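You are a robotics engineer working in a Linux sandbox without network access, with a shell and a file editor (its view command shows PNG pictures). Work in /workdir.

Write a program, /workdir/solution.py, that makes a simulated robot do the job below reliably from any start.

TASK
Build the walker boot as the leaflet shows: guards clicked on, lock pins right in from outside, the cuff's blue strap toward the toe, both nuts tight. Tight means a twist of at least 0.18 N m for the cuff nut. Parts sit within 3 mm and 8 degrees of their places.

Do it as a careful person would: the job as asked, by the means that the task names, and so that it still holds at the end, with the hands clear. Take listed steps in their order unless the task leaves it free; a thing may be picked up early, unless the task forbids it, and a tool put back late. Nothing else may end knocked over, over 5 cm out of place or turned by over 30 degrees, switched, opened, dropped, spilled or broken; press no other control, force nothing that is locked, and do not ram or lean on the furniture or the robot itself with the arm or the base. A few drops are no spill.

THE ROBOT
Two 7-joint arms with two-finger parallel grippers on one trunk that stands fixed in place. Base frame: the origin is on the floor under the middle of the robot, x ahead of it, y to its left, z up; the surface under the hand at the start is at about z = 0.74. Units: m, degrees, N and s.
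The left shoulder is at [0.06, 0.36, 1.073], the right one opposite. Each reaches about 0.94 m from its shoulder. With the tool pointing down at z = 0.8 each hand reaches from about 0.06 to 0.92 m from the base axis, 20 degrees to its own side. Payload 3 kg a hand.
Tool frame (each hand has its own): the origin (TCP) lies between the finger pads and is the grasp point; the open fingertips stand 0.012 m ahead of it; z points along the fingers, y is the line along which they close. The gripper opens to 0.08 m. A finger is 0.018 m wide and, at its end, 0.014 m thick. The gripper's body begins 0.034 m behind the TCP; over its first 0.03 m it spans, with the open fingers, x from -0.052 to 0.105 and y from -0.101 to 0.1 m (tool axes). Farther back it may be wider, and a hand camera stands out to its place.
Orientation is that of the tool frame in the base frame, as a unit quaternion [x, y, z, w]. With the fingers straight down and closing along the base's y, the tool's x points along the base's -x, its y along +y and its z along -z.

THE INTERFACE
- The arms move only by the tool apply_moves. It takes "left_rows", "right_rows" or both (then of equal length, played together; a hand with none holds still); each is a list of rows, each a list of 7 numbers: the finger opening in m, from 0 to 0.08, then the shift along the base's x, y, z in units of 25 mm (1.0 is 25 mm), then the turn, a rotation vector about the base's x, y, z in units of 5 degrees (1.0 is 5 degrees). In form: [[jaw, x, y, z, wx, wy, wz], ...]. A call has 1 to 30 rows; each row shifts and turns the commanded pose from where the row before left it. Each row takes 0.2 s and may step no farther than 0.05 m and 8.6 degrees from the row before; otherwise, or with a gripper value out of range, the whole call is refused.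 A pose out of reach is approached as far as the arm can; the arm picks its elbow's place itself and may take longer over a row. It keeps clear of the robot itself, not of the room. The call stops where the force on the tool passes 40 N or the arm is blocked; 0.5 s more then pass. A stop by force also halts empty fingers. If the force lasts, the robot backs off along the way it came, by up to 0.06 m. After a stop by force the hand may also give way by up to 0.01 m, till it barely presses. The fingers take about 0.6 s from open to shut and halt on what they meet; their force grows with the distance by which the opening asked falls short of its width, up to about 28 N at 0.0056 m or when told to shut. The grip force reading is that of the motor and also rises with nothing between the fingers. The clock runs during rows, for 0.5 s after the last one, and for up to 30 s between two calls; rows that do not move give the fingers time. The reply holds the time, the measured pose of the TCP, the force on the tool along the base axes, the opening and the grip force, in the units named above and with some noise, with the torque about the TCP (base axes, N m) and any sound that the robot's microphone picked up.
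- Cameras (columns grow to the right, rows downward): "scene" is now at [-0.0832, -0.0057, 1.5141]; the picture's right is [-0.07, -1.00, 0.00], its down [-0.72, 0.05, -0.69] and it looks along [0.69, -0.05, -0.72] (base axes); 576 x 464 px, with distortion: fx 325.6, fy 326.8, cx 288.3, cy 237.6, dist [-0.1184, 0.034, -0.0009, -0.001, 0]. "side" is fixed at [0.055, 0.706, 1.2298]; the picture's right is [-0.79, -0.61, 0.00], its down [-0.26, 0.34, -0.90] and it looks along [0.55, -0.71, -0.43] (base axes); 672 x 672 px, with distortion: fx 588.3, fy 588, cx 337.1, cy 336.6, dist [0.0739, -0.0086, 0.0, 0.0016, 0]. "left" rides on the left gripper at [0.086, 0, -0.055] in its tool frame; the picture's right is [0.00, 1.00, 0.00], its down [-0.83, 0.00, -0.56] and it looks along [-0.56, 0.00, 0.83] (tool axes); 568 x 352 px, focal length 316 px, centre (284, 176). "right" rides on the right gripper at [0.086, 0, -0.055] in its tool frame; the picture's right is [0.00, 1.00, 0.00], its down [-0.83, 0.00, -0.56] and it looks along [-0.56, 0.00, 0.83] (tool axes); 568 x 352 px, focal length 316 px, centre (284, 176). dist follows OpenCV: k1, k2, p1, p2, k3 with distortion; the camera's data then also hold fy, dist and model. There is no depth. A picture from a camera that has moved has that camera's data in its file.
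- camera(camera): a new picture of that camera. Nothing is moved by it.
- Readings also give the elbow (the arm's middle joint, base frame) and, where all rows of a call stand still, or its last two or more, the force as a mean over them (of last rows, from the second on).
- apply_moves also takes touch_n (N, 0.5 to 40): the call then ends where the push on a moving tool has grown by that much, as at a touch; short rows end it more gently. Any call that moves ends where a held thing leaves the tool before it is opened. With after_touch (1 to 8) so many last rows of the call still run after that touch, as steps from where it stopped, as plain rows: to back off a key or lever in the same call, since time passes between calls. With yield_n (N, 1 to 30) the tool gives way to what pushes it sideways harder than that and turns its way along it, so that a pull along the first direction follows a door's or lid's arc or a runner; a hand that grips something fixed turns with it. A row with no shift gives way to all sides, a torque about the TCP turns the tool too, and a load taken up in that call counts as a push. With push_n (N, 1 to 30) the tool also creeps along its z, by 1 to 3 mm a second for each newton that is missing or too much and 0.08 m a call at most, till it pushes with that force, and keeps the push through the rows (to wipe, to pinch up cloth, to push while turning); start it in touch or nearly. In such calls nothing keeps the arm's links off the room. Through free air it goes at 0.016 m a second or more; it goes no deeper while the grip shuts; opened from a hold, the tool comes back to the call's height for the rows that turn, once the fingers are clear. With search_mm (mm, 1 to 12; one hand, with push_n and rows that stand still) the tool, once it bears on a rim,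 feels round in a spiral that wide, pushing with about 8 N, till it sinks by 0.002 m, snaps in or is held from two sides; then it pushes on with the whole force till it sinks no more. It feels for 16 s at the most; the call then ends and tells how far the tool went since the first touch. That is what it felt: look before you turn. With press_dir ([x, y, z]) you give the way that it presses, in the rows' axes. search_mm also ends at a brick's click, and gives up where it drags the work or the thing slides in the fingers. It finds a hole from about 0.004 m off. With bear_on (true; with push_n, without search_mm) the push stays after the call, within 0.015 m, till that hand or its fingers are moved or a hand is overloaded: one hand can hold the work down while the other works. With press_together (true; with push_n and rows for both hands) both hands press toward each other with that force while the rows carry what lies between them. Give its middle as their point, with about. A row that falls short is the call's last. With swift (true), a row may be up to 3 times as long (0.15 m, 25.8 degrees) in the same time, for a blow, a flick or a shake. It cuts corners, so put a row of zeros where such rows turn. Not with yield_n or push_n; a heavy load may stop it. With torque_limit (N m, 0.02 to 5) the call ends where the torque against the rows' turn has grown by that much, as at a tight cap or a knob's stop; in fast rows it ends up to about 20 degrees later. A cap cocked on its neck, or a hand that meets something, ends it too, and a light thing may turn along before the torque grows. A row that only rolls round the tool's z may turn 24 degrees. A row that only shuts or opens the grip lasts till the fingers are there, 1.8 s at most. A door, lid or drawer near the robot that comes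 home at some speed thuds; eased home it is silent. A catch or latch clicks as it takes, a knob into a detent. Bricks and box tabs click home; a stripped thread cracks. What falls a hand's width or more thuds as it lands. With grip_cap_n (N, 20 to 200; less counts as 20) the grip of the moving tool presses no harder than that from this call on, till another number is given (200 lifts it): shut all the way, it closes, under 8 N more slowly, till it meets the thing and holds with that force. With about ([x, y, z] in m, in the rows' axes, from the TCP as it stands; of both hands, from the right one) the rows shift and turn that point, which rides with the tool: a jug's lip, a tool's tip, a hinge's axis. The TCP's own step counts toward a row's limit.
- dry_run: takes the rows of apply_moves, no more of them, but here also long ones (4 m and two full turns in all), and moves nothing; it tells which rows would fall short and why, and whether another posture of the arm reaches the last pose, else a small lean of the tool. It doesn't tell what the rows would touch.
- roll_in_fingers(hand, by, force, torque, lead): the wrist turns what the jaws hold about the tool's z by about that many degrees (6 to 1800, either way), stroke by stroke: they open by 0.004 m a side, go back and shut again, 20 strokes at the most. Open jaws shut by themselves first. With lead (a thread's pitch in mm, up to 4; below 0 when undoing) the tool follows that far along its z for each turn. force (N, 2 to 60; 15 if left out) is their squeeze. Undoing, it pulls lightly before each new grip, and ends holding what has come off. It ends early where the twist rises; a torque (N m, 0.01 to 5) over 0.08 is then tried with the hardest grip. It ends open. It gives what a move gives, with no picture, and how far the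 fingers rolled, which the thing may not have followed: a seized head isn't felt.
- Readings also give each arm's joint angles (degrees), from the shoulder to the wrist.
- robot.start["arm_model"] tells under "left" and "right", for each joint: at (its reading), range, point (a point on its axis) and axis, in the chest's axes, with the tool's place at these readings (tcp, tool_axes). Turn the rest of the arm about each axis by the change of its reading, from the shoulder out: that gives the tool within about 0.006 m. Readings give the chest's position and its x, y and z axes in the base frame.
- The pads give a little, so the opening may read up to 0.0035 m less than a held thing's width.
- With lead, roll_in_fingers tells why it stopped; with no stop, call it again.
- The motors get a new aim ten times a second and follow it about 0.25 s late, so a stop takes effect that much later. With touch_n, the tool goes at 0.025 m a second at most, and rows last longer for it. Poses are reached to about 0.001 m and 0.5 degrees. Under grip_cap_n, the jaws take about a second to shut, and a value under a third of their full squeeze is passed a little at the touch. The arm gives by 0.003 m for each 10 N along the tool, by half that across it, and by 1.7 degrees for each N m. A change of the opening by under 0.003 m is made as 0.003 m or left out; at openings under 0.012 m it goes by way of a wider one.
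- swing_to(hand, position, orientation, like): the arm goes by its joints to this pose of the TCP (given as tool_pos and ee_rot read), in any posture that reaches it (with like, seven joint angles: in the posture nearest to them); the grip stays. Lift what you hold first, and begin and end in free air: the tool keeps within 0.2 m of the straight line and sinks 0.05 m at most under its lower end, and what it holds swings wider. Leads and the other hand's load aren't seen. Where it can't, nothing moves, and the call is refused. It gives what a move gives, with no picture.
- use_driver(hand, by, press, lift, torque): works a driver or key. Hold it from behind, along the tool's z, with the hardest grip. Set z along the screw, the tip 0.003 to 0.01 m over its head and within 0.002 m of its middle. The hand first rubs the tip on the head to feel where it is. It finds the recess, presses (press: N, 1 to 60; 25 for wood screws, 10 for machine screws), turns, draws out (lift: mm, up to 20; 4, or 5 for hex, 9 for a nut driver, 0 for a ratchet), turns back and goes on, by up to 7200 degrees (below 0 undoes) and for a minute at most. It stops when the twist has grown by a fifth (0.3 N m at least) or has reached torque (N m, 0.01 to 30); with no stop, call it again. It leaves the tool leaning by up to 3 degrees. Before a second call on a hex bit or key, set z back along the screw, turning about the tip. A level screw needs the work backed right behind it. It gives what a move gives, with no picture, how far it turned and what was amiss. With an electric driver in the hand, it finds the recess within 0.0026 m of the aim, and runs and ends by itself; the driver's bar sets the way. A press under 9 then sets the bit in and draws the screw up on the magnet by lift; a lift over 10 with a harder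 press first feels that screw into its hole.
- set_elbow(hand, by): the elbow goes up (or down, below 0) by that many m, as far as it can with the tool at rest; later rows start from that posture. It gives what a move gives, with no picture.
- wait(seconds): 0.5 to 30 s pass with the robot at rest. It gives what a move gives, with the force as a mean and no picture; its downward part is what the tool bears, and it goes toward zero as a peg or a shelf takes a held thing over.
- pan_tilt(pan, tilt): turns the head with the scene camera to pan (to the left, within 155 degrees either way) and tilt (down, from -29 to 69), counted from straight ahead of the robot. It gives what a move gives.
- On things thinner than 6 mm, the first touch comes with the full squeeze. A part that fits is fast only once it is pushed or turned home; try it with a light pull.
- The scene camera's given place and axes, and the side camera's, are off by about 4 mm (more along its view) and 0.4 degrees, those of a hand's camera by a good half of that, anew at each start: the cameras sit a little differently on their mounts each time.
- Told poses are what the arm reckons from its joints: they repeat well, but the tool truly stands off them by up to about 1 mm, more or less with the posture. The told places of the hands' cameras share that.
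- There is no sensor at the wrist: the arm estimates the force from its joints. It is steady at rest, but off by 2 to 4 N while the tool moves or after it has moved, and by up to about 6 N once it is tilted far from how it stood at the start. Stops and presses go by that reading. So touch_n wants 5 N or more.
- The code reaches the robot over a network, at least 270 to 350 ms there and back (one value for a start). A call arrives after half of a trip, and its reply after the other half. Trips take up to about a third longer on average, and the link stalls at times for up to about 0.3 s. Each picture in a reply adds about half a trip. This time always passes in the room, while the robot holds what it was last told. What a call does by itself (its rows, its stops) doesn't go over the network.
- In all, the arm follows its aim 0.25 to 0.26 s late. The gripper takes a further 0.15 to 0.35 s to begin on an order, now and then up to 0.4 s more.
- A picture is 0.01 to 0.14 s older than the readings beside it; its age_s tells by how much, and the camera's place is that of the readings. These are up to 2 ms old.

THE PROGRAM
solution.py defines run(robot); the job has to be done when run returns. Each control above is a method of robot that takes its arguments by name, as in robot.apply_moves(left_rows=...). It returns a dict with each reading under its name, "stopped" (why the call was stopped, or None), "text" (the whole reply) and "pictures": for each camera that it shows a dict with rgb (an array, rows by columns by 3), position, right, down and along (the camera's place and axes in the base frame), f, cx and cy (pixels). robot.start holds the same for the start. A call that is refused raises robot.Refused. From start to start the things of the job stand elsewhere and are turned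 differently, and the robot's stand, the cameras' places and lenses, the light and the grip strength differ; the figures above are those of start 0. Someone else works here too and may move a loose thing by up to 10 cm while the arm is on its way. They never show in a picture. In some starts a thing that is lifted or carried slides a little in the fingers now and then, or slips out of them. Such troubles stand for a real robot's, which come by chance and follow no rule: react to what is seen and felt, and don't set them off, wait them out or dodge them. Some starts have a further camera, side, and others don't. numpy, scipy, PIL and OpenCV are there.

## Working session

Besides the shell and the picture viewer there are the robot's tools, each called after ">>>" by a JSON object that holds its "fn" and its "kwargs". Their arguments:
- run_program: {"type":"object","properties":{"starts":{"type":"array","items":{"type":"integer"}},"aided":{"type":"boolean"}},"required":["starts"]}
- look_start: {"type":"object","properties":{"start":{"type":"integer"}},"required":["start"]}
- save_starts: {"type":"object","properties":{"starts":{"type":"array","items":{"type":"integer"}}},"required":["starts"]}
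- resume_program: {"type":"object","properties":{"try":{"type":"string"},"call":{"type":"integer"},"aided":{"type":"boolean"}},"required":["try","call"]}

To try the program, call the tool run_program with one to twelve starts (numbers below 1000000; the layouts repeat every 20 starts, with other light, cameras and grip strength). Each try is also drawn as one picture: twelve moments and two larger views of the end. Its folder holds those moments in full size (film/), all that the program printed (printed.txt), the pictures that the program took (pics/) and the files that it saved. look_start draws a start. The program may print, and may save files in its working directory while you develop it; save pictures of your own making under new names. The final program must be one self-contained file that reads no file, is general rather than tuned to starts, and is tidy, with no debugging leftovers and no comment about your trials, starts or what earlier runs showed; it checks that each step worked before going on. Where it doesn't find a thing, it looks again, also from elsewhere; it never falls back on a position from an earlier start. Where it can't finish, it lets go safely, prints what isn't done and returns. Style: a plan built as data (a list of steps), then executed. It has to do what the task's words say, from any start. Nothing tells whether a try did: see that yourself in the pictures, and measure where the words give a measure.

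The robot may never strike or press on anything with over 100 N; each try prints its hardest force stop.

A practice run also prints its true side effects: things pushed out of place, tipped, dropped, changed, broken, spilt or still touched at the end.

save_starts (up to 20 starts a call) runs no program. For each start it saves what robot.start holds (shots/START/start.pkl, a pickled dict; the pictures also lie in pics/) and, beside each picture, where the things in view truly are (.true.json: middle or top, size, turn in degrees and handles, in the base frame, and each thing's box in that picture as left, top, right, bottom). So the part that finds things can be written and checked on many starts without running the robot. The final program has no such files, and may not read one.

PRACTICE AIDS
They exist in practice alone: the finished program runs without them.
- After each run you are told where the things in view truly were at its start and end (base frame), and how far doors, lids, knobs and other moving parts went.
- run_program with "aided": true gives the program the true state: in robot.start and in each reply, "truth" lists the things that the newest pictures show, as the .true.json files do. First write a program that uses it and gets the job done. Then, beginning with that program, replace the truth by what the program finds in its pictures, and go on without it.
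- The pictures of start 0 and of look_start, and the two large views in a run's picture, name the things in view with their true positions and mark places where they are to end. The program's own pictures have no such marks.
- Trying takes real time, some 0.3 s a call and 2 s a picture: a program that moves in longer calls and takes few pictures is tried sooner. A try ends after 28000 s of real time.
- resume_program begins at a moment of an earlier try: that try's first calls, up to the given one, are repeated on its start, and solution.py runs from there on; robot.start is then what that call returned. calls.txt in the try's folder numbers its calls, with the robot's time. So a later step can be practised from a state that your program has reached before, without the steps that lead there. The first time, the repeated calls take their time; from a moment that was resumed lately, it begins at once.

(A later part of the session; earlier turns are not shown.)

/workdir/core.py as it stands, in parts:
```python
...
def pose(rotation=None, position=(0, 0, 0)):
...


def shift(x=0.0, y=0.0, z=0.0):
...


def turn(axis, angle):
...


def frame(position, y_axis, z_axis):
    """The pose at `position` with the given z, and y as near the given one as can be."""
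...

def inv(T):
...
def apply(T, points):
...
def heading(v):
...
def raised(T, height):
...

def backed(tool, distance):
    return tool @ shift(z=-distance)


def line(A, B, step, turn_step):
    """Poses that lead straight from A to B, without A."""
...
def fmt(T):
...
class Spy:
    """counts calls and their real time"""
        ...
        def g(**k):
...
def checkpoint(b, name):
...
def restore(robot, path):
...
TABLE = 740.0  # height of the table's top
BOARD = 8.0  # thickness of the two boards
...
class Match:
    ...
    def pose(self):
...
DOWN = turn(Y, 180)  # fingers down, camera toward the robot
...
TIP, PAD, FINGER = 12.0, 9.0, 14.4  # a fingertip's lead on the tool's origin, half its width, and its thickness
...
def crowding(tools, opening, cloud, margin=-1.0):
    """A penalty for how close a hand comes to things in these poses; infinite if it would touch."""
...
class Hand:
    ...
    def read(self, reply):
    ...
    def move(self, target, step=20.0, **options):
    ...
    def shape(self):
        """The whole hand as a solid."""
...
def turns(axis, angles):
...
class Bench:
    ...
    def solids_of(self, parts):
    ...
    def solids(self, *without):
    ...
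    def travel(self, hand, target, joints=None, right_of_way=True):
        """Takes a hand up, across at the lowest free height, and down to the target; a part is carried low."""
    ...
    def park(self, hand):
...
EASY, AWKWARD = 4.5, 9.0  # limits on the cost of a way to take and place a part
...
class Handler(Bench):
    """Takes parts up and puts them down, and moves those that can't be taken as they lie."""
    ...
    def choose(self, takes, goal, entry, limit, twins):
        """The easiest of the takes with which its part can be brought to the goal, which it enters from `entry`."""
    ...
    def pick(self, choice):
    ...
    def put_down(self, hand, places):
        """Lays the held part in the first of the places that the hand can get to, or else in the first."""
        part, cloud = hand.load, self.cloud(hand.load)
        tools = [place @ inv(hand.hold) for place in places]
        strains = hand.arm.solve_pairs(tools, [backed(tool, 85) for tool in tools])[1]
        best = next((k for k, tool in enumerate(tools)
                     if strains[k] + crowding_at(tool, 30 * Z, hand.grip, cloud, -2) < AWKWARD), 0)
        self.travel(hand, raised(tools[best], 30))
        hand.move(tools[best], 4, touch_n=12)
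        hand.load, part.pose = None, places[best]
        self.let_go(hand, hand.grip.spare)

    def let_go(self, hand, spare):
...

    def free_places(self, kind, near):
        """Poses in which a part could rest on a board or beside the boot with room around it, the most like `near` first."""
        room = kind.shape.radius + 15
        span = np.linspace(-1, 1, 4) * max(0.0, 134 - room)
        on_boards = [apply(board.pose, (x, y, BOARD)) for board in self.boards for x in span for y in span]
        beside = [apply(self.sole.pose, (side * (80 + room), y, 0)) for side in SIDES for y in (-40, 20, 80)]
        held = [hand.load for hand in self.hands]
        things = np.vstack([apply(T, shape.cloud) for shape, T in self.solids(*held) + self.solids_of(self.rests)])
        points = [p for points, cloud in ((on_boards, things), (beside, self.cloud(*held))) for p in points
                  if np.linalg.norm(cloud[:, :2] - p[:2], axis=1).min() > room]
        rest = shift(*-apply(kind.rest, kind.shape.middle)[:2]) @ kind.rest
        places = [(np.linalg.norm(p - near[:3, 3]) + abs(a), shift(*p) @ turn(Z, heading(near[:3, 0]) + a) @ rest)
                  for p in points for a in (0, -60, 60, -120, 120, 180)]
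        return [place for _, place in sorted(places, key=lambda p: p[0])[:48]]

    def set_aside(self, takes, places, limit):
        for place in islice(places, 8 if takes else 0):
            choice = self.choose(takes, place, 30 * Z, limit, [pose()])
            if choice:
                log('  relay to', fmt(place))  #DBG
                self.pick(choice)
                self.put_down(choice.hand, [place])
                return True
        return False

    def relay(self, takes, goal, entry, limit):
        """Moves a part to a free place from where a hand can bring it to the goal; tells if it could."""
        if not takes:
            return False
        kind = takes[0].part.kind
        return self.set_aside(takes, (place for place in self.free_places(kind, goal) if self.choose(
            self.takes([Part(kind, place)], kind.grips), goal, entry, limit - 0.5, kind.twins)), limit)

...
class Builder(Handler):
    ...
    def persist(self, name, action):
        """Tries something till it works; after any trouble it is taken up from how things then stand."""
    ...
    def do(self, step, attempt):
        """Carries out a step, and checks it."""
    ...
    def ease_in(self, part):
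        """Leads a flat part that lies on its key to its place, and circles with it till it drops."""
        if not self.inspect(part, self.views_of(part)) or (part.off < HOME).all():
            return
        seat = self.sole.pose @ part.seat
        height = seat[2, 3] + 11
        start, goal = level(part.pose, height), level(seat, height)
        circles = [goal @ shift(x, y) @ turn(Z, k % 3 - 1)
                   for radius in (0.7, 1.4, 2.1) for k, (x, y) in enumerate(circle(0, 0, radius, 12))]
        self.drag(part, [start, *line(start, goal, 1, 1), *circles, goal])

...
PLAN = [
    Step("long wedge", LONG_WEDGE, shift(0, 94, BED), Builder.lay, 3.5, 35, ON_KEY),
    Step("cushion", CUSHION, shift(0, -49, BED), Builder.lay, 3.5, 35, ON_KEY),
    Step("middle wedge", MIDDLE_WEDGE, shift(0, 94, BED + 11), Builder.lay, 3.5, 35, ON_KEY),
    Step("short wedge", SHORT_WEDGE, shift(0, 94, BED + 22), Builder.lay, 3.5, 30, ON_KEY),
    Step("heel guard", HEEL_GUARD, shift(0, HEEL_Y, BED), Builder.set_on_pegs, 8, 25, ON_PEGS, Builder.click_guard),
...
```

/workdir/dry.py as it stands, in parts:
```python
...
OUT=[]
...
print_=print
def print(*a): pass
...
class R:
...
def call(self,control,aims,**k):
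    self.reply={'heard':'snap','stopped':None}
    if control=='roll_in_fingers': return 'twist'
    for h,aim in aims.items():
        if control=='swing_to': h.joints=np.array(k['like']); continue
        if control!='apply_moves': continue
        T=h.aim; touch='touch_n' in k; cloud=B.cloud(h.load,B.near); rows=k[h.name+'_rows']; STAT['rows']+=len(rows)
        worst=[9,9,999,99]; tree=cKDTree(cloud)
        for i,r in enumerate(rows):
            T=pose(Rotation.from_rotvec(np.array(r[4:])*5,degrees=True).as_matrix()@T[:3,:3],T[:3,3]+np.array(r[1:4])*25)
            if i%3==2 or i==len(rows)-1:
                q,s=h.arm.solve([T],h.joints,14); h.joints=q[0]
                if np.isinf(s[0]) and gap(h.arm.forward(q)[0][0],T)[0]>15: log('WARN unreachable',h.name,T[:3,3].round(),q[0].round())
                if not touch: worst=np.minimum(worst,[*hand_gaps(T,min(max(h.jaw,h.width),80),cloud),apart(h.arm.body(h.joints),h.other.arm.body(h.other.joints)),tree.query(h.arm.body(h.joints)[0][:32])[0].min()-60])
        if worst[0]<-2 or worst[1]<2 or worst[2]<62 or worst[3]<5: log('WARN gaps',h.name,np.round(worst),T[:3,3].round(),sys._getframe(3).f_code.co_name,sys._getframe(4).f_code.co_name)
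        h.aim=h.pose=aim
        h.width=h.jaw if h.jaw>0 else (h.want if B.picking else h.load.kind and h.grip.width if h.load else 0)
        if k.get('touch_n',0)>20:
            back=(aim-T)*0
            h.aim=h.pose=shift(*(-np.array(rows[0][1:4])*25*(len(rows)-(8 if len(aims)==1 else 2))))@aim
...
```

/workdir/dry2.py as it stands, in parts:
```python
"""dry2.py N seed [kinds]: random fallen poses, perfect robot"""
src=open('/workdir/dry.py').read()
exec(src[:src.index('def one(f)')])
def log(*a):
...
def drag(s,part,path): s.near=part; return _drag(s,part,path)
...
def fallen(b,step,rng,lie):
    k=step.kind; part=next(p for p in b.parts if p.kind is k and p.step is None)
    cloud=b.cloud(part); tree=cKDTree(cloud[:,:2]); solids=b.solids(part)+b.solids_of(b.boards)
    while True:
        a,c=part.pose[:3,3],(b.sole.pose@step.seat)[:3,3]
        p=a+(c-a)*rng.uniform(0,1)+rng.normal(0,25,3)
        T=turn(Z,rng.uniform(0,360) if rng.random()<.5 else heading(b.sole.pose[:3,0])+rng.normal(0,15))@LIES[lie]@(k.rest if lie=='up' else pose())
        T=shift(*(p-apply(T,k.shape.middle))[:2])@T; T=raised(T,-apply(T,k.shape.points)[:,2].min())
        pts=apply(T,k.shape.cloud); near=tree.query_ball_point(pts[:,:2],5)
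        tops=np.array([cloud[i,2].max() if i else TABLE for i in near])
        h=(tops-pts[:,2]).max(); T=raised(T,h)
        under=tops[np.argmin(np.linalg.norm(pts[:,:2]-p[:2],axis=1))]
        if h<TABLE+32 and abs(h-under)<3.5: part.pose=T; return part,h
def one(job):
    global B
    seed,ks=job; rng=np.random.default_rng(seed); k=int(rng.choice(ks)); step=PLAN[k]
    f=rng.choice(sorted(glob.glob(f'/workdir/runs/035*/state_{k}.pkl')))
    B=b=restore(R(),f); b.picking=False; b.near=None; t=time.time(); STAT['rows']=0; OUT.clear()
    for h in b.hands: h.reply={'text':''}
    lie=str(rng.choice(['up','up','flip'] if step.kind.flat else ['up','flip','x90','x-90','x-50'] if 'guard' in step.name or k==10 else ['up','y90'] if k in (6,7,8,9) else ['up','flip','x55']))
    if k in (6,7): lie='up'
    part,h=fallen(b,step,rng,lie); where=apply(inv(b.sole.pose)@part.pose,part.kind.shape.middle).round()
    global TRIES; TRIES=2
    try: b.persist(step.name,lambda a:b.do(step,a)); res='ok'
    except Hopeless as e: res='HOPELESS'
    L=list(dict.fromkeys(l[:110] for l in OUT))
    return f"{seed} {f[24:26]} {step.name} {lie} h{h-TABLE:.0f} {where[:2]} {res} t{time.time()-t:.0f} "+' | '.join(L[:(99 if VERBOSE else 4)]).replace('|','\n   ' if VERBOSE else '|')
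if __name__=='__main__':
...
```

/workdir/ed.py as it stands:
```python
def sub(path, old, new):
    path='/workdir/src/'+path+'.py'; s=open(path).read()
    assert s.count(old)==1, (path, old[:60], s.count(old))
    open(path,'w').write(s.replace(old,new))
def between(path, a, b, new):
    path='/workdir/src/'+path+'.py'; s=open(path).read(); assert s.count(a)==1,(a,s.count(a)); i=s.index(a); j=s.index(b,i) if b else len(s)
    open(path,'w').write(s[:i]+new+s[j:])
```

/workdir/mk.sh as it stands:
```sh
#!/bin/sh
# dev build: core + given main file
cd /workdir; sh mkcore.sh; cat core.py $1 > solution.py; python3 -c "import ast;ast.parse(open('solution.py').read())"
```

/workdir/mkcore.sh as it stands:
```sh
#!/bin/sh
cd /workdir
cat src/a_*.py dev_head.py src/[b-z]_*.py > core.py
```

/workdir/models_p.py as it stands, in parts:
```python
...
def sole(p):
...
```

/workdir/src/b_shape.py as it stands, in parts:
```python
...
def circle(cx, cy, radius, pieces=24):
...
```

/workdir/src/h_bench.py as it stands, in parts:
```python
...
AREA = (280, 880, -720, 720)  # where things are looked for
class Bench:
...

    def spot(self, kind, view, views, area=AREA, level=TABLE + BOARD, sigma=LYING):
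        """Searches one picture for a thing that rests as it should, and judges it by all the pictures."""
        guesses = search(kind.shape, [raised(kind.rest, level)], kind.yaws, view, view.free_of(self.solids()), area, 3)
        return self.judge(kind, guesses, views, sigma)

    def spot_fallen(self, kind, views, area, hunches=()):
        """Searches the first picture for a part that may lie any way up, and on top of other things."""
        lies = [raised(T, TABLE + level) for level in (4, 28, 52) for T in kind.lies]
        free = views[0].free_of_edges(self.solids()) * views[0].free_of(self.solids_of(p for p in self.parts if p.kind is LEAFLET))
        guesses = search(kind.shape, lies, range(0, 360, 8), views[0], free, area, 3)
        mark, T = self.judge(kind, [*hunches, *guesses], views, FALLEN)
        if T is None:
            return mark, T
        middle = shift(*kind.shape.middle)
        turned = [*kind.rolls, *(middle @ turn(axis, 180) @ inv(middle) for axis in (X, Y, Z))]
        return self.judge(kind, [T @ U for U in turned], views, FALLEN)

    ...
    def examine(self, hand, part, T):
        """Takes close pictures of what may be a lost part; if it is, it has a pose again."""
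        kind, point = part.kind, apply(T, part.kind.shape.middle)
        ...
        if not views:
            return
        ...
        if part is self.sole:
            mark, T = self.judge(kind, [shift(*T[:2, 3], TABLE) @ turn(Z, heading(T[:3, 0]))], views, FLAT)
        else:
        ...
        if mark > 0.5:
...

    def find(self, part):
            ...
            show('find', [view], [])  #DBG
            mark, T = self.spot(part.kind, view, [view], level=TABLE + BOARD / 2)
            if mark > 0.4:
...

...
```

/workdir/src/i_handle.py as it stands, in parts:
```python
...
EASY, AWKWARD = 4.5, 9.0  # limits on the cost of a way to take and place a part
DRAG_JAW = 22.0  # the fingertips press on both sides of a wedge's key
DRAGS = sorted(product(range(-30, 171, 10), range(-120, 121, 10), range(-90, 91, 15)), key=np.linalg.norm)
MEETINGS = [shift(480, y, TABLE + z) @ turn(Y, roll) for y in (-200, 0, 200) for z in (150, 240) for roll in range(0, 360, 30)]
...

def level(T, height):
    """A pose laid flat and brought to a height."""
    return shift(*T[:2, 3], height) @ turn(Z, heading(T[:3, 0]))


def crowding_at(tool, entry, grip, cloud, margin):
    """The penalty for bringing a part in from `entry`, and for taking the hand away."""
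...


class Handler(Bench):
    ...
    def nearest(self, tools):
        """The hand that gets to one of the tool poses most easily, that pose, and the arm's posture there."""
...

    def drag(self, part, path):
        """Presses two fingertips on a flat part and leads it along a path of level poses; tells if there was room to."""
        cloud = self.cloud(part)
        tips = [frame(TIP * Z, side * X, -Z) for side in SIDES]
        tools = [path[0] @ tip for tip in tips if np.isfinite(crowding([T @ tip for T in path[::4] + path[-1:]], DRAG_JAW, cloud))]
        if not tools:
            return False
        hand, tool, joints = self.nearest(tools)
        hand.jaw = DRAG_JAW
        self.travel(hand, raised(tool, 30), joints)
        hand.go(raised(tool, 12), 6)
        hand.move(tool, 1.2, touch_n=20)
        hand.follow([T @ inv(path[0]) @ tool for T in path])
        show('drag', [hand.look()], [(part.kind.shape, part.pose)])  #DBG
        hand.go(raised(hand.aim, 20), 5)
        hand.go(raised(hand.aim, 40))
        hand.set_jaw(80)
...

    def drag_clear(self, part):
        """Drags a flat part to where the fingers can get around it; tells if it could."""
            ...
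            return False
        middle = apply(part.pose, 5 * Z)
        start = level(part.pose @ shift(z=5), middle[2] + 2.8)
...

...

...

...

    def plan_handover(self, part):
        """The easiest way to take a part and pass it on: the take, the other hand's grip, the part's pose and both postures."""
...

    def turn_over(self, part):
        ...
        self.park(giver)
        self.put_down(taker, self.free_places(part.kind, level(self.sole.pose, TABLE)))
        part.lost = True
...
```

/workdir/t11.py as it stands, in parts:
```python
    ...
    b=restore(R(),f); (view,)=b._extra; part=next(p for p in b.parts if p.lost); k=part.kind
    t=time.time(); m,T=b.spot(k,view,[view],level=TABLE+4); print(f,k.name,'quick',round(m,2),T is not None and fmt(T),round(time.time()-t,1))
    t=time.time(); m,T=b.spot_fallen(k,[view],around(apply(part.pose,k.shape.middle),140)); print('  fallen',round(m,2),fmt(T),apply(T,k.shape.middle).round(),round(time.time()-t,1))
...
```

```bash
cd /workdir && python3 - <<'EOF'
import sys; sys.path.insert(0,'/workdir')
from ed import *
between('i_handle','    def free_places(self, kind, near):','    def set_aside','''    def free_places(self, kind, near):
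        """Poses in which a part could rest on a board or beside the boot with room around it, the most like `near` first."""
        held = [hand.load for hand in self.hands]
        things = np.vstack([apply(T, shape.cloud) for shape, T in self.solids(*held) + self.solids_of(self.rests)])
        things, everything = cKDTree(things[:, :2]), cKDTree(self.cloud(*held)[:, :2])
        span = np.linspace(-1, 1, 4) * max(0.0, 130 - kind.shape.radius)
        spots = [(apply(board.pose, (x, y, BOARD)), things) for board in self.boards for x in span for y in span]
        spots += [(apply(self.sole.pose, (side * (x + kind.shape.radius), y, 0)), everything)
                  for side in SIDES for x in (75, 105) for y in (-40, 20, 80)]
        rest = shift(*-apply(kind.rest, kind.shape.middle)[:2]) @ kind.rest
        places = []
        for (spot, tree), yaw in product(spots, (0, -60, 60, -120, 120, 180)):
            place = shift(*spot) @ turn(Z, heading(near[:3, 0]) + yaw) @ rest
            room = tree.query(apply(place, kind.shape.cloud[::3])[:, :2])[0].min()
            if room > 10:
                places.append((np.linalg.norm(spot - near[:3, 3]) + abs(yaw) + 10 * max(0.0, 35 - room), place))
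        return [place for _, place in sorted(places, key=lambda p: p[0])]

''')
sub('i_handle','for place in self.free_places(kind, goal) if self.choose(','for place in self.free_places(kind, goal)[:40] if self.choose(')
sub('i_handle','''        """Lays the held part in the first of the places that the hand can get to, or else in the first."""
        part, cloud = hand.load, self.cloud(hand.load)
''','''        """Lays the held part in the first of the places that the hand can get to, or else where it was."""
        part, cloud = hand.load, self.cloud(hand.load)
        places = [*places, part.pose]
''')
sub('i_handle','< AWKWARD), 0)','< AWKWARD), -1)')
sub('i_handle','self.put_down(choice.hand, [place])','self.put_down(choice.hand, [place, *self.free_places(choice.part.kind, place)])')
EOF
sed -i 's/or worst\[2\]<62 or/or worst[2]<(62 if not B.handing else 3) or/' dry.py
sed -i 's/B=b=restore(R(),f); b.picking=False;/B=b=restore(R(),f); b.handing=False; b.picking=False;/' dry.py dry2.py
python3 - <<'EOF'
s=open('/workdir/dry2.py').read()
s=s.replace("LIES={","_to=Handler.turn_over\ndef to(s,p):\n    s.handing=True\n    try: return _to(s,p)\n    finally: s.handing=False\nHandler.turn_over=to\nLIES={").replace("f[24:26]","f[23:25]").replace("l[:110]","l[:28] if l.startswith('handover') else l[:90]")
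open('/workdir/dry2.py','w').write(s)
EOF
sh mkcore.sh; export OMP_NUM_THREADS=1 OPENBLAS_NUM_THREADS=1; timeout 570 python3 dry2.py 30 8 2>&1 | cut -c1-250
```

```text
8 37 heel guard flip h8 [278.  20.] ok t127 handover 4.2 right angle 180
9 43 middle wedge flip h8 [322. -12.] ok t44 handover 5.3 right angle 180
10 43 heel guard flip h8 [202.  37.] ok t124 handover 4.3 right angle 180
11 36 long wedge flip h0 [139.  25.] ok t22 handover 8.4 right angle 150
12 37 short wedge flip h8 [159.  13.] ok t40 handover 5.9 right angle 180
13 43 toe guard x-50 h8 [209.  68.] ok t7 relay to (564.3,89.5,740.0) yaw -27.6 tilt 0.0
14 43 long wedge up h18 [215. -57.] ok t2 
15 39 toe guard x-90 h8 [215. 157.] ok t70 handover 8.9 right angle 107
16 40 short wedge flip h8 [ 253. -146.] ok t50 handover 5.6 right angle 180
17 42 heel guard up h8 [218.  92.] ok t3 
18 37 toe guard flip h8 [173.  67.] ok t112 handover 4.3 right angle 180
19 38 short wedge up h8 [145. -34.] ok t2 
20 36 toe guard flip h8 [302.  73.] ok t111 handover 4.2 right angle 180
21 42 cushion up h31 [-12. -26.] ok t2 
22 37 heel guard x-90 h8 [258.   5.] ok t54 handover 8.4 right angle 90 
23 41 long wedge up h8 [309. -43.] ok t2 
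24 38 middle wedge flip h8 [ 320. -104.] ok t25 handover 5.6 right angle 180
25 36 short wedge flip h8 [221.  15.] ok t56 handover 6.3 right angle 165
26 38 toe guard x90 h-0 [316.  98.] ok t69 handover 8.0 right angle 90 
27 41 long wedge up h18 [253. -65.] ok t3 
28 42 short wedge up h0 [105.  46.] HOPELESS t13 !! TROUBLE no hand can take the short wedge as it lies
29 35 toe guard x90 h8 [169. -27.] ok t60 handover 8.4 right angle 90 
```

```bash
cd /workdir && cat > t12.py <<'EOF'
src=open('/workdir/dry2.py').read()
exec(src[:src.index('def one(job)')])
import matplotlib
EOF
cat > t12.py <<'EOF'
src=open('/workdir/dry2.py').read()
exec(src[:src.index('def one(job)')])
rng=np.random.default_rng(28); k=int(rng.choice(list(range(6)))); step=PLAN[k]
f=rng.choice(sorted(glob.glob(f'/workdir/runs/035*/state_{k}.pkl')))
B=b=restore(R(),f); lie=str(rng.choice(['up','up','flip'])); part,h=fallen(b,step,rng,lie)
def plot(b,part,name):
    im=np.full((700,1000,3),255,np.uint8)
    for c,col in ((b.cloud(part),(0,0,0)),(apply(part.pose,part.kind.shape.cloud),(0,0,255))):
        for p in c: cv2.circle(im,(int(500-p[1]*.9),int(850-p[0]*.9)),1,col,-1)
    cv2.imwrite(name,im)
plot(b,part,'v/b.png'); print_(fmt(part.pose))
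B=b=restore(R(),'/workdir/runs/035_start41/state_end.pkl'); b.handing=False; b.picking=False; b.near=None; STAT['rows']=0
for h in b.hands: h.reply={'text':''}
step=PLAN[3]; plot(b,next(p for p in b.parts if p.kind is step.kind),'v/c.png')
try: b.do(step,0)
except Trouble as e: print_(e)
print_(OUT)
EOF
export OMP_NUM_THREADS=1 OPENBLAS_NUM_THREADS=1; python3 t12.py; python3 mont.py v/a.png 2 0.8 v/b.png v/c.png
```

```text
(485.4,-64.0,740.0) yaw -124.8 tilt 0.0
no hand can take the short wedge as it lies
[]
```

View /workdir/v/a.png

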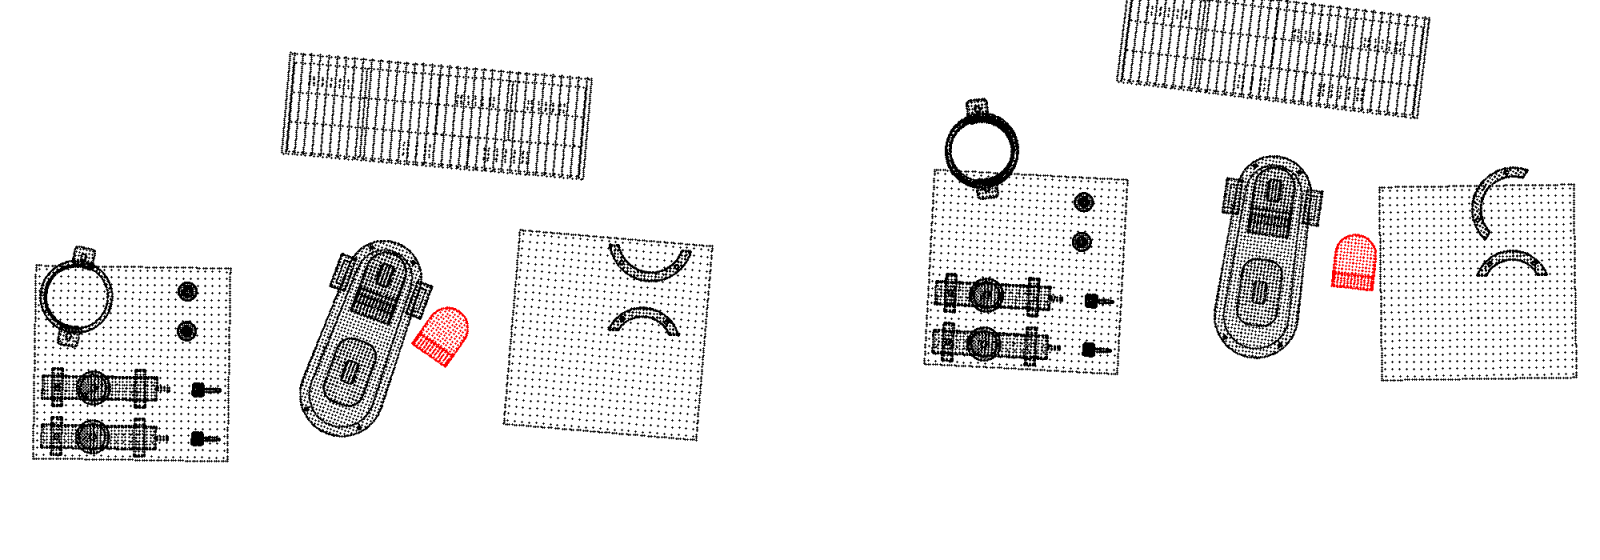

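```bash
cd /workdir && python3 - <<'EOF'
import sys; sys.path.insert(0,'/workdir')
from ed import *
sub('i_handle','range(-30, 171, 10)','range(-140, 171, 10)')
sub('i_handle','''DRAG_JAW = 22.0  # the fingertips press on both sides of a wedge's key''','''DRAG_JAW = 22.0  # the fingers' opening when they press on a flat part''')
between('i_handle','    def drag(self, part, path):','        hand.jaw = DRAG_JAW','''    def drag(self, part, path):
        """Leads a flat part along a path with two fingertips on its top; tells if there was room to.

        The path begins with the part's pose laid level, and lowered by as much as the fingers are to press.
        """
        cloud, own, tools = self.cloud(part), apply(path[0], part.kind.shape.cloud), []
        for yaw in range(0, 360, 45):
            tool = shift(*path[0][:2, 3]) @ turn(Z, heading(path[0][:3, 0]) + yaw) @ DOWN
            x, y, _ = np.abs(apply(inv(tool), own)).T
            tool = raised(tool, own[(x < PAD) & (y > DRAG_JAW / 2) & (y < DRAG_JAW / 2 + FINGER), 2].max() + TIP)
            if np.isfinite(crowding([T @ inv(path[0]) @ tool for T in path[::4] + path[-1:]], DRAG_JAW, cloud)):
                tools.append(tool)
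        if not tools:
            return False
        hand, tool, joints = self.nearest(tools)
''')
between('i_handle','def level(T, height):','def crowding_at','''def level(T, height):
    """A pose laid flat, on the side that is nearest to that, and brought to a height."""
    return frame((*T[:2, 3], height), T[:3, 1], Z * np.sign(T[2, 2]))


''')
between('i_handle','        middle = apply(part.pose, 5 * Z)','    def plan_handover','''        middle = apply(part.pose, 5 * Z)[2]
        start = level(part.pose, part.pose[2, 3] - 2.5)
        front = min(board.pose[0, 3] for board in self.boards) - 100
        walls, floor = (cKDTree(np.vstack([cloud[np.abs(cloud[:, 2] - middle - z) < reach, :2], [[0, 0]]]))
                        for z, reach in ((3, 5), (-5, 3)))

        def room(T):
            return walls.query(apply(T, kind.shape.points[::3])[:, :2])[0].min()

        def borne(T):
            return T[0, 3] > front if middle < TABLE + BOARD + 2 else floor.query(T[:2, 3])[0] < 8

        least = min(4.0, room(start) - 1)
        for x, y, yaw in DRAGS[1:]:
            goal = shift(x, y) @ start @ turn(Z, yaw)
            pinch = frame((*goal[:2, 3], middle + TIP), goal[:3, 0], -Z)
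            if borne(goal) and room(goal) > least and np.isfinite(crowding([pinch, backed(pinch, 20)], 65, cloud, 4)):
                path = [start, *line(start, goal, 3, 3)]
                if all(room(T) > least for T in path) and self.drag(part, path):
                    log('  dragged', x, y, yaw)  #DBG
                    part.pose, part.lost = goal, True
                    return True
        return False

''')
sub('i_handle','self.free_places(part.kind, level(self.sole.pose, TABLE))','self.free_places(part.kind, self.sole.pose)')
sub('j_build','''        seat = self.sole.pose @ part.seat
        height = seat[2, 3] + 11
        start, goal = level(part.pose, height), level(seat, height)
''','''        goal = raised(self.sole.pose @ part.seat, 0.8)
        start = level(part.pose, goal[2, 3])
''')
sub('h_bench','''[shift(*T[:2, 3], TABLE) @ turn(Z, heading(T[:3, 0]))]''','''[level(T, TABLE)]''')
s=open('/workdir/src/i_handle.py').read(); i=s.index('def level('); j=s.index('def crowding_at'); fn=s[i:j]
open('/workdir/src/i_handle.py','w').write(s[:i]+s[j:])
sub('a_base','def backed(',fn+'def backed(')
s=open('/workdir/src/h_bench.py').read()
s=s.replace("area=AREA, level=TABLE + BOARD,","area=AREA, floor=TABLE + BOARD,").replace("raised(kind.rest, level)","raised(kind.rest, floor)").replace("TABLE + level) for level in","TABLE + floor) for floor in").replace("level=TABLE + BOARD / 2","floor=TABLE + BOARD / 2")
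open('/workdir/src/h_bench.py','w').write(s)
EOF
sed -i 's/level=TABLE+4/floor=TABLE+4/' t11.py
grep -n "level" src/[b-k]*.py | cut -c1-120; sh mkcore.sh; export OMP_NUM_THREADS=1 OPENBLAS_NUM_THREADS=1; python3 t12.py; sed -i "s/p=a+(c-a)\*rng.uniform(0,1)/p=a+(c-a)*rng.uniform(.55,1)/" dry2.py; timeout 500 python3 dry2.py 40 100 0 1 2 3 2>&1 | cut -c1-200
```

```text
src/b_shape.py:107:        for level in (self.low, self.high):
src/b_shape.py:108:            t = (level - p[:, 2]) / d[:, 2]
src/b_shape.py:114:def mark(outline, level, facing=1, at=None):
src/b_shape.py:115:    return Prism(outline, level, level, "", pose() if at is None else at, "high" if facing > 0 else "
src/b_shape.py:144:            level = (p[:, 2] > prism.low) & (p[:, 2] < prism.high)
src/b_shape.py:145:            inside[level] |= prism.covers(p[level, :2])
src/d_vision.py:269:    def redrawn(level):
src/d_vision.py:271:        local = xs[:, None, None] * to_camera[:3, 0] + ys[:, None] * to_camera[:3, 1] + apply(to_cam
src/d_vision.py:281:    def layer(level, feature):
src/d_vision.py:283:        uv, inside, a, b, strength = redrawn(level)
src/d_vision.py:294:        levels = np.round((points[:, 2] - top) / 6).astype(int).tolist()
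src/d_vision.py:300:            for (i, j), level, feature in zip(offsets, levels, features):
src/d_vision.py:301:                score += layer(level, feature)[i:i + nx, j:j + ny]
src/h_bench.py:205:            mark, T = self.judge(kind, [level(T, TABLE)], views, FLAT)
src/i_handle.py:192:        The path begins with the part's pose laid level, and lowered by as much as the fingers are t
src/i_handle.py:221:        start = level(part.pose, part.pose[2, 3] - 2.5)
src/j_build.py:184:        start = level(part.pose, goal[2, 3])
(485.4,-64.0,740.0) yaw -124.8 tilt 0.0
['dragged -40 20 0']
100 42 short wedge up h0 [102.  97.] ok t3 dragged 20 -30 -15
101 44 cushion flip h30 [ 39. -33.] ok t90 handover 5.7 right angle 180
102 36 cushion up h28 [ 44. -37.] ok t2 
103 38 middle wedge up h0 [112. -19.] ok t5 relay to (485.8,65.9,739.8) yaw -74.6 tilt 0.0
104 43 middle wedge up h8 [139.  40.] ok t1 
105 41 cushion flip h31 [  6. -59.] ok t115 handover 5.7 right angle 180
106 44 middle wedge up h0 [186.  33.] ok t2 
107 41 long wedge flip h31 [-0. 65.] HOPELESS t4 !! TROUBLE no hand can take the long wedge as it lies
108 43 long wedge flip h27 [ 2. 24.] ok t197 handover 5.2 right angle 180
109 40 middle wedge up h0 [102.   2.] ok t2 
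110 44 middle wedge up h0 [128.   3.] ok t1 
111 36 cushion flip h28 [ 48. -37.] ok t111 handover 6.1 right angle 180
112 36 long wedge flip h0 [114.  66.] ok t26 handover 9.2 left angle 150 
113 35 cushion flip h28 [ 46. -45.] ok t85 handover 5.7 right angle 180
114 42 long wedge flip h0 [143.  51.] ok t24 handover 9.4 right angle 150 | WARN gaps left [  9.   1. 107.  47.] [ 496. -132.  899.] travel turn_over | WARN gaps left [  9.   1. 107.  47.] [ 496. -132
115 42 middle wedge up h0 [123.  67.] ok t6 
116 36 long wedge up h0 [127.  24.] ok t2 
117 43 long wedge up h19 [159.  49.] ok t2 
118 44 cushion up h0 [100. -59.] ok t5 relay to (642.7,-399.9,748.0) yaw -70.4 tilt 0.0
119 44 cushion up h28 [ 43. -23.] ok t1 
120 43 cushion up h31 [ 15. -19.] ok t2 
121 41 cushion up h31 [-17. -72.] ok t2 
122 42 short wedge up h0 [131.  70.] ok t2 
123 41 long wedge up h31 [-3. 75.] ok t0 
124 42 short wedge flip h0 [132.  62.] ok t36 handover 5.8 right angle 180
125 43 cushion up h31 [ 31. -33.] ok t1 
126 35 cushion up h30 [ 33. -36.] ok t2 
127 35 middle wedge up h0 [101.  -4.] ok t5 relay to (589.5,98.8,739.6) yaw -71.7 tilt 0.0
128 41 middle wedge flip h8 [204.  30.] ok t50 handover 5.3 right angle 180
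129 38 middle wedge up h0 [104.  14.] ok t4 relay to (485.8,65.9,739.8) yaw -74.6 tilt 0.0
130 39 middle wedge up h8 [180.  74.] ok t1 
131 41 cushion up h31 [ -6. -44.] ok t0 
132 36 short wedge up h0 [116.  32.] ok t1 
133 44 middle wedge up h0 [143. -18.] ok t1 
134 43 short wedge up h0 [103.  40.] HOPELESS t8 !! TROUBLE no hand can take the short wedge as it lies
135 40 cushion flip h0 [158. -23.] ok t52 handover 6.0 right angle 180
136 36 short wedge up h0 [107.  36.] ok t9 relay to (654.0,-207.5,748.0) yaw -86.4 tilt 0.0
137 43 cushion up h28 [ 60. -14.] ok t1 
138 40 middle wedge flip h0 [107.  -2.] ok t37 handover 6.2 right angle 180
```

```bash
cd /workdir && sed -i 's/\blevel(T, height)/laid_flat(T, height)/' src/a_base.py && sed -i 's/\blevel(T, TABLE)/laid_flat(T, TABLE)/; s/= level(part.pose/= laid_flat(part.pose/' src/h_bench.py src/i_handle.py src/j_build.py && sh mkcore.sh && cat > t12.py <<'EOF'
src=open('/workdir/dry2.py').read()
exec(src[:src.index('def one(job)')])
def plot(b,part,name):
    im=np.full((700,1000,3),255,np.uint8)
    for c,col in ((b.cloud(part),(0,0,0)),(apply(part.pose,part.kind.shape.cloud),(0,0,255))):
        for p in c: cv2.circle(im,(int(500-(p[1]-b.sole.pose[1,3])*1.5),int(350-(p[0]-b.sole.pose[0,3])*1.5)),1,col,-1)
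    cv2.imwrite(name,im)
for n,seed in enumerate(map(int,sys.argv[1:])):
    rng=np.random.default_rng(seed); k=int(rng.choice([0,1,2,3])); step=PLAN[k]
    f=rng.choice(sorted(glob.glob(f'/workdir/runs/035*/state_{k}.pkl')))
    B=b=restore(R(),f); lie=str(rng.choice(['up','up','flip'])); part,h=fallen(b,step,rng,lie)
    b.handing=False; b.picking=False; b.near=None; STAT['rows']=0
    plot(b,part,f'v/b{n}.png'); print_(fmt(part.pose))
    calls=[]
    Handler.drag=lambda s,p,path: calls.append(path[-1]) or drag(s,p,path)
    print_(b.drag_clear(part),len(calls),[fmt(c) for c in calls[:3]])
EOF
export OMP_NUM_THREADS=1 OPENBLAS_NUM_THREADS=1; python3 t12.py 134 107; python3 mont.py v/a.png 2 0.7 v/b0.png v/b1.png
```

```text
(642.8,-177.3,740.0) yaw -87.1 tilt 0.0
False 0 []
(665.8,-97.2,783.9) yaw 91.9 tilt 180.0
False 0 []
```

View /workdir/v/a.png

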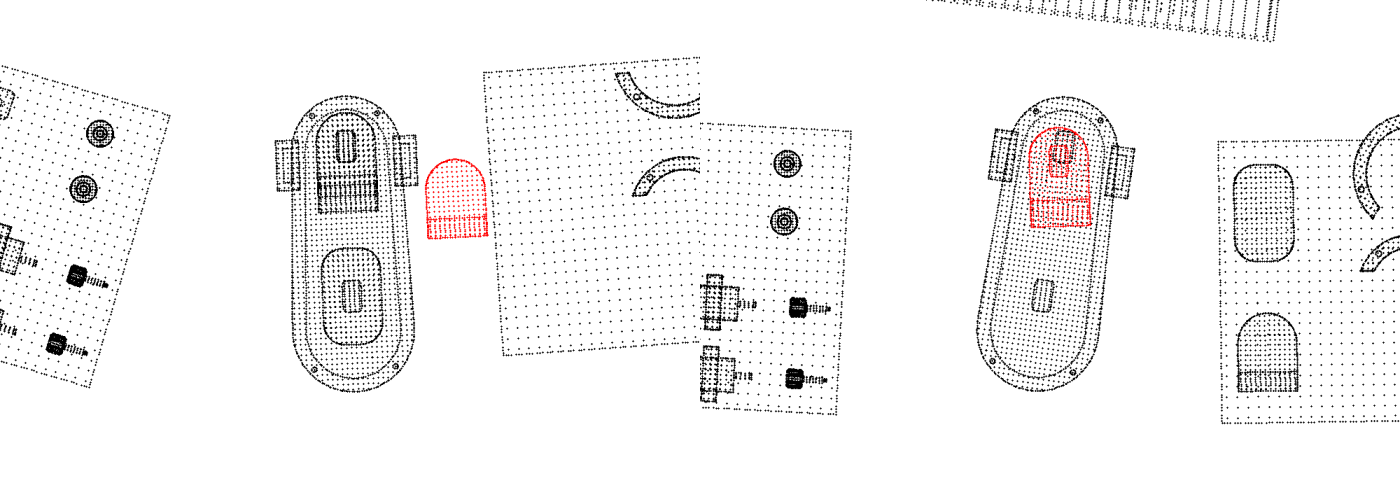

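```bash
cd /workdir && python3 - <<'EOF'
import sys; sys.path.insert(0,'/workdir')
from ed import *
sub('i_handle','range(-140, 171, 10)','range(-220, 221, 10)')
between('i_handle','        front = min(board.pose[0, 3]','    def plan_handover','''        core = kind.shape.middle + 0.9 * (kind.shape.points[::2] - kind.shape.middle)
        front = min(board.pose[0, 3] for board in self.boards) - 125
        walls, floor = (cKDTree(np.vstack([cloud[np.abs(cloud[:, 2] - middle - z) < 5, :2], [[0, 0]]])) for z in (3, -7.5))

        def clear(T):
            borne = T[0, 3] > front if middle < TABLE + BOARD + 2 else floor.query(T[:2, 3])[0] < 8
            return borne and walls.query(apply(T, core)[:, :2])[0].min() > 2

        for x, y, yaw in DRAGS[1:]:
            goal = shift(x, y) @ start @ turn(Z, yaw)
            pinches = (frame((*goal[:2, 3], middle), goal[:3, 0], -Z) @ turn(Y, tilt) @ shift(z=-TIP) for tilt in (0, -24, 24))
            if clear(goal) and any(np.isfinite(crowding([tool, backed(tool, 20)], 71, cloud)) for tool in pinches):
                path = [start, *line(start, goal, 3, 3)]
                if all(map(clear, path[2:])) and self.drag(part, path):
                    log('  dragged', x, y, yaw)  #DBG
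                    part.pose, part.lost = goal, True
                    return True
        return False

''')
s=open('/workdir/src/i_handle.py').read().replace("pinches = (frame","tools = (frame").replace("for tool in pinches)","for tool in tools)")
open('/workdir/src/i_handle.py','w').write(s)
EOF
sh mkcore.sh; export OMP_NUM_THREADS=1 OPENBLAS_NUM_THREADS=1; sed -i "s/lie=str(rng.choice(\['up','up','flip'\] if step.kind.flat/lie=str(rng.choice(['up','up','flip'] if step.kind.flat and seed<200 else ['up'] if step.kind.flat/" dry2.py; (python3 dry2.py 1 134 0 1 2 3; python3 dry2.py 1 107 0 1 2 3;  timeout 400 python3 dry2.py 90 200 0 2 3 3) 2>&1 | grep -v "ok t[0-9]* $" | cut -c1-160
```

```text
134 43 short wedge up h0 [103.  40.] ok t10 dragged -110 -10 -60
107 41 long wedge flip h31 [-0. 65.] ok t53 dragged -20 10 -15 | handover 5.8 right angle 180
201 44 middle wedge up h0 [117.  38.] ok t5 relay to (648.1,-399.0,748.0) yaw -70.3 tilt 0.0
202 38 long wedge up h0 [94.  6.] ok t7 dragged 0 -10 15 | relay to (432.8,57.5,740.0) yaw -74.6 tilt 0.0
205 43 short wedge up h0 [95. 14.] ok t8 dragged -90 0 30
208 43 short wedge up h8 [143.  54.] ok t4 dragged -10 0 15
209 37 short wedge up h0 [103.  22.] ok t5 dragged -60 -10 -45
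210 42 middle wedge up h0 [ 98. 114.] ok t5 relay to (390.4,-80.3,739.6) yaw -109.8 tilt 0.0
213 41 long wedge up h0 [121. -22.] ok t6 relay to (579.6,43.4,740.2) yaw -98.1 tilt 0.0
215 43 short wedge up h30 [58. 12.] ok t6 relay to (553.4,43.5,739.9) yaw -87.6 tilt 0.0
216 43 short wedge up h0 [102.  89.] ok t19 WARN gaps right [  8.   8. 169.   4.] [ 606. -179.  760.] drag drag_clear | dragged -180 -10 -45
218 43 short wedge up h0 [ 99. -20.] ok t4 dragged -30 -10 -45
219 41 long wedge up h0 [114.   7.] ok t5 relay to (639.0,34.9,740.1) yaw -98.1 tilt 0.0
223 43 middle wedge up h8 [137.  69.] ok t6 dragged 0 -10 -15 | relay to (554.2,75.3,739.9) yaw -87.8 tilt 0.0
224 39 short wedge up h0 [102.  79.] ok t6 WARN gaps right [  8.   7. 368.   4.] [ 551. -152.  760.] drag drag_clear | dragged -60 20 -15
229 42 short wedge up h0 [101. 105.] ok t3 dragged 20 -10 -15
230 35 short wedge up h0 [100.  51.] ok t3 dragged -10 -20 15
231 40 long wedge up h0 [150. -39.] ok t5 relay to (568.7,64.8,740.0) yaw -75.1 tilt 0.0
233 35 long wedge up h0 [111.  30.] ok t8 dragged 20 0 -15 | dragged 0 -10 -15 | relay to (594.4,106.7,739.8) yaw -71.7 tilt 0.0
236 42 short wedge up h0 [113.  54.] HOPELESS t205 !! TROUBLE no hand can take the short wedge as it lies
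238 38 short wedge up h0 [102. -27.] ok t5 relay to (425.9,46.4,740.0) yaw -74.6 tilt 0.0
240 40 short wedge up h0 [123.  13.] ok t5 relay to (561.5,54.8,740.0) yaw -75.0 tilt 0.0
241 37 middle wedge up h0 [98. 20.] ok t4 dragged 0 -10 -60
242 35 short wedge up h0 [127.  26.] ok t10 dragged 0 10 -15 | relay to (588.2,95.5,739.7) yaw -71.7 tilt 0.0
245 38 short wedge up h0 [95. 19.] ok t3 dragged 10 -10 15
246 37 short wedge up h0 [95. -7.] ok t4 dragged 0 0 45
248 40 short wedge up h0 [96. -8.] ok t2 dragged 10 -10 0
249 43 short wedge up h0 [104.  -4.] ok t8 dragged 0 0 -75 | relay to (714.4,-258.0,747.9) yaw -87.6 tilt 0.0
250 37 middle wedge up h8 [142.  75.] ok t7 dragged 0 0 -15
253 37 short wedge up h0 [103.   3.] ok t4 dragged -20 10 45
257 41 short wedge up h0 [91. 22.] HOPELESS t79 !! TROUBLE no hand can take the short wedge as it lies
258 38 short wedge up h0 [95. 15.] ok t2 dragged 10 -10 0
259 40 long wedge up h0 [167.   5.] ok t4 relay to (568.7,64.8,740.0) yaw -75.1 tilt 0.0
260 43 short wedge up h28 [62. -9.] ok t3 dragged 0 0 -15
264 38 long wedge up h0 [102. -12.] ok t6 dragged 10 0 15 | relay to (432.8,57.5,740.0) yaw -74.6 tilt 0.0
265 37 short wedge up h0 [103.  -4.] ok t3 dragged 0 0 30
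266 37 middle wedge up h8 [153.   5.] ok t2 dragged 10 10 0
267 40 short wedge up h0 [112.  22.] ok t3 dragged 0 -20 -15
268 43 short wedge up h0 [102.  46.] ok t11 dragged -130 -10 -60
269 37 short wedge up h0 [97. 12.] ok t5 dragged -60 -20 -45
270 38 short wedge up h0 [105.  48.] ok t3 dragged 0 -10 15
```

```bash
cd /workdir && python3 - <<'EOF'
import sys; sys.path.insert(0,'/workdir')
from ed import *
between('i_handle','        cloud, own, tools = self.cloud(part), apply(path[0]','        hand.jaw = DRAG_JAW','''        cloud, points, grips = self.cloud(part), part.kind.shape.cloud, []
        for spin in turns(Z, range(0, 180, 45)):
            y, x, _ = np.abs(apply(inv(spin), points)).T
            top = apply(path[0], points[(x < PAD) & (y > DRAG_JAW / 2) & (y < DRAG_JAW / 2 + FINGER)])[:, 2].max()
            grips += [grip for grip in pinches((*path[0][:2, 3], top), (path[0] @ spin)[:3, 0], DRAG_JAW, (0, -24, 24))
                      if np.isfinite(crowding([T @ inv(path[0]) @ grip.pose for T in path[::4] + path[-1:]], DRAG_JAW, cloud))]
        if not grips:
            return False
        hand, tool, joints = self.nearest([grip.pose for grip in grips if grip.cost == min(g.cost for g in grips)])
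''')
EOF
sh mkcore.sh; export OMP_NUM_THREADS=1 OPENBLAS_NUM_THREADS=1; (python3 dry2.py 1 236 0 2 3 3 & python3 dry2.py 1 257 0 2 3 3; wait) | cut -c1-200
cat > m8.py <<'EOF'


def chaos(b, k):
    """puts the part of step k in an awkward pose"""
    step = PLAN[k]; kind = step.kind; S = b.sole.pose; how = CHAOS.get(k)
    part = next(p for p in b.parts if p.kind is kind and p.step is None)
    if how is None: return
    grips, lost = kind.holds, True
    if how[0] == 'seat':
        goals, grips, lost = [S @ step.seat @ shift(*how[1]) @ turn(Z, how[2])], kind.grips, False
    else:
        _, (x, y), R, h = how; goals = []
        for yaw in ((0,) if how[0] == 'lane' else (0, 90, 180, 270, 45, -45)):
            T = turn(Z, yaw) @ R; T = shift(x, y) @ shift(*-apply(T, kind.shape.middle)[:2]) @ T
            goals.append(S @ raised(T, h - apply(T, kind.shape.points)[:, 2].min()))
    takes = b.takes([part], grips)
    c, goal = next(((c, g) for g in goals if (c := b.choose(takes, g, 30 * Z, 12, [pose()]))), (None, None))
    if not c: log('no chaos'); return
    b.pick(c); h = c.hand; tool = goal @ c.grip.pose
    b.travel(h, raised(tool, 30), c.place_joints); h.move(tool, 4, touch_n=12)
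    h.load = None; part.pose = goal; b.let_go(h, c.grip.ease if not lost else 12)
    part.lost = lost
    if not lost: part.step, part.seat = step, step.seat
    log('!! CHAOS', how[0])


def run(robot):
    robot = Spy(robot)
    b = restore(robot, STATE)
    for h in b.hands: h.read(robot.start)
    k = -1
    try:
        for k, step in list(enumerate(PLAN))[FIRST:LAST]:
            checkpoint(b, k)
            log('==', step.name)
            chaos(b, k)
            checkpoint(b, f'{k}b')
            b.persist(step.name, lambda attempt: b.do(step, attempt))
        checkpoint(b, k + 1)
    except Exception as e:
        import traceback
        log(traceback.format_exc()); print('END at', k, repr(e)[:100])
        checkpoint(b, 'end')
        return
    for h in b.hands: b.park(h)
TRIES = 4
CHAOS = {0: ('air', (200, -40), turn(X, 120), 14), 1: ('seat', (3, 3, 5), 4), 2: ('seat', (1, -3, 9), 2), 3: ('lane', (102, 10), pose(), 35),
         4: ('air', (230, -60), turn(X, 75), 35), 5: ('air', (230, -60), turn(X, 140), 30)}
STATE, FIRST, LAST = '/workdir/runs/035_start43/state_0.pkl', 0, 6
EOF
sh mk.sh m8.py; grep "checkpoint 0" runs/035_start43/o.txt
```

```text
236 42 short wedge up h0 [113.  54.] ok t3 dragged -20 0 15
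257 41 short wedge up h0 [91. 22.] ok t4 dragged -30 -20 -15
## checkpoint 0 call 62 sim 124 real 166 in calls 154
```

>>> {"fn": "resume_program", "kwargs": {"try": "035_start43", "call": 62}}

```text
start 43: the program ran to its end; ended at 729 s after 277 calls; force stops 0; side effects: none; picture: runs/036_start43/film.png
truly, at the start (base frame, m): boot sole middle [0.594, -0.077, 0.773], turned -88.0 degrees; long heel wedge middle [0.554, -0.353, 0.755], turned -86.0 degrees; middle heel wedge middle [0.549, -0.48, 0.755], turned -6.0 degrees; short heel wedge middle [0.558, -0.262, 0.753], turned -86.0 degrees; forefoot cushion middle [0.689, -0.251, 0.753], turned -86.0 degrees; calf cuff middle [0.746, 0.312, 0.77], turned 72.0 degrees; boot upright middle [0.535, 0.326, 0.764], turned -50.0 degrees; lock pin middle [0.495, 0.192, 0.757], turned -107.0 degrees; boot upright middle [0.601, 0.307, 0.764], turned -50.0 degrees; lock pin middle [0.561, 0.173, 0.757], turned -107.0 degrees; toe guard middle [0.737, -0.388, 0.761], turned -86.0 degrees; heel guard middle [0.66, -0.393, 0.768], turned -86.0 degrees; cuff nut middle [0.646, 0.177, 0.757], turned 163.0 degrees; cuff nut middle [0.699, 0.161, 0.757], turned 163.0 degrees; boot left board middle [0.625, 0.262, 0.75], turned -107.0 degrees; boot right board middle [0.631, -0.347, 0.744], turned -86.0 degrees
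truly, at the end (base frame, m): boot sole middle [0.595, -0.077, 0.773], turned -88.0 degrees; long heel wedge middle [0.673, -0.074, 0.775], turned -88.0 degrees; middle heel wedge middle [0.68, -0.074, 0.786], turned -88.0 degrees; short heel wedge middle [0.682, -0.073, 0.795], turned -88.0 degrees; forefoot cushion middle [0.545, -0.079, 0.773], turned 92.0 degrees; calf cuff middle [0.746, 0.312, 0.77], turned 72.0 degrees; boot upright middle [0.535, 0.326, 0.764], turned -50.0 degrees; lock pin middle [0.495, 0.192, 0.757], turned -107.0 degrees; boot upright middle [0.601, 0.307, 0.764], turned -50.0 degrees; lock pin middle [0.561, 0.173, 0.757], turned -107.0 degrees; toe guard middle [0.477, -0.081, 0.781], turned -88.0 degrees; heel guard middle [0.719, -0.073, 0.788], turned -88.0 degrees; cuff nut middle [0.646, 0.177, 0.757], turned 163.0 degrees; cuff nut middle [0.699, 0.161, 0.757], turned 163.0 degrees
```

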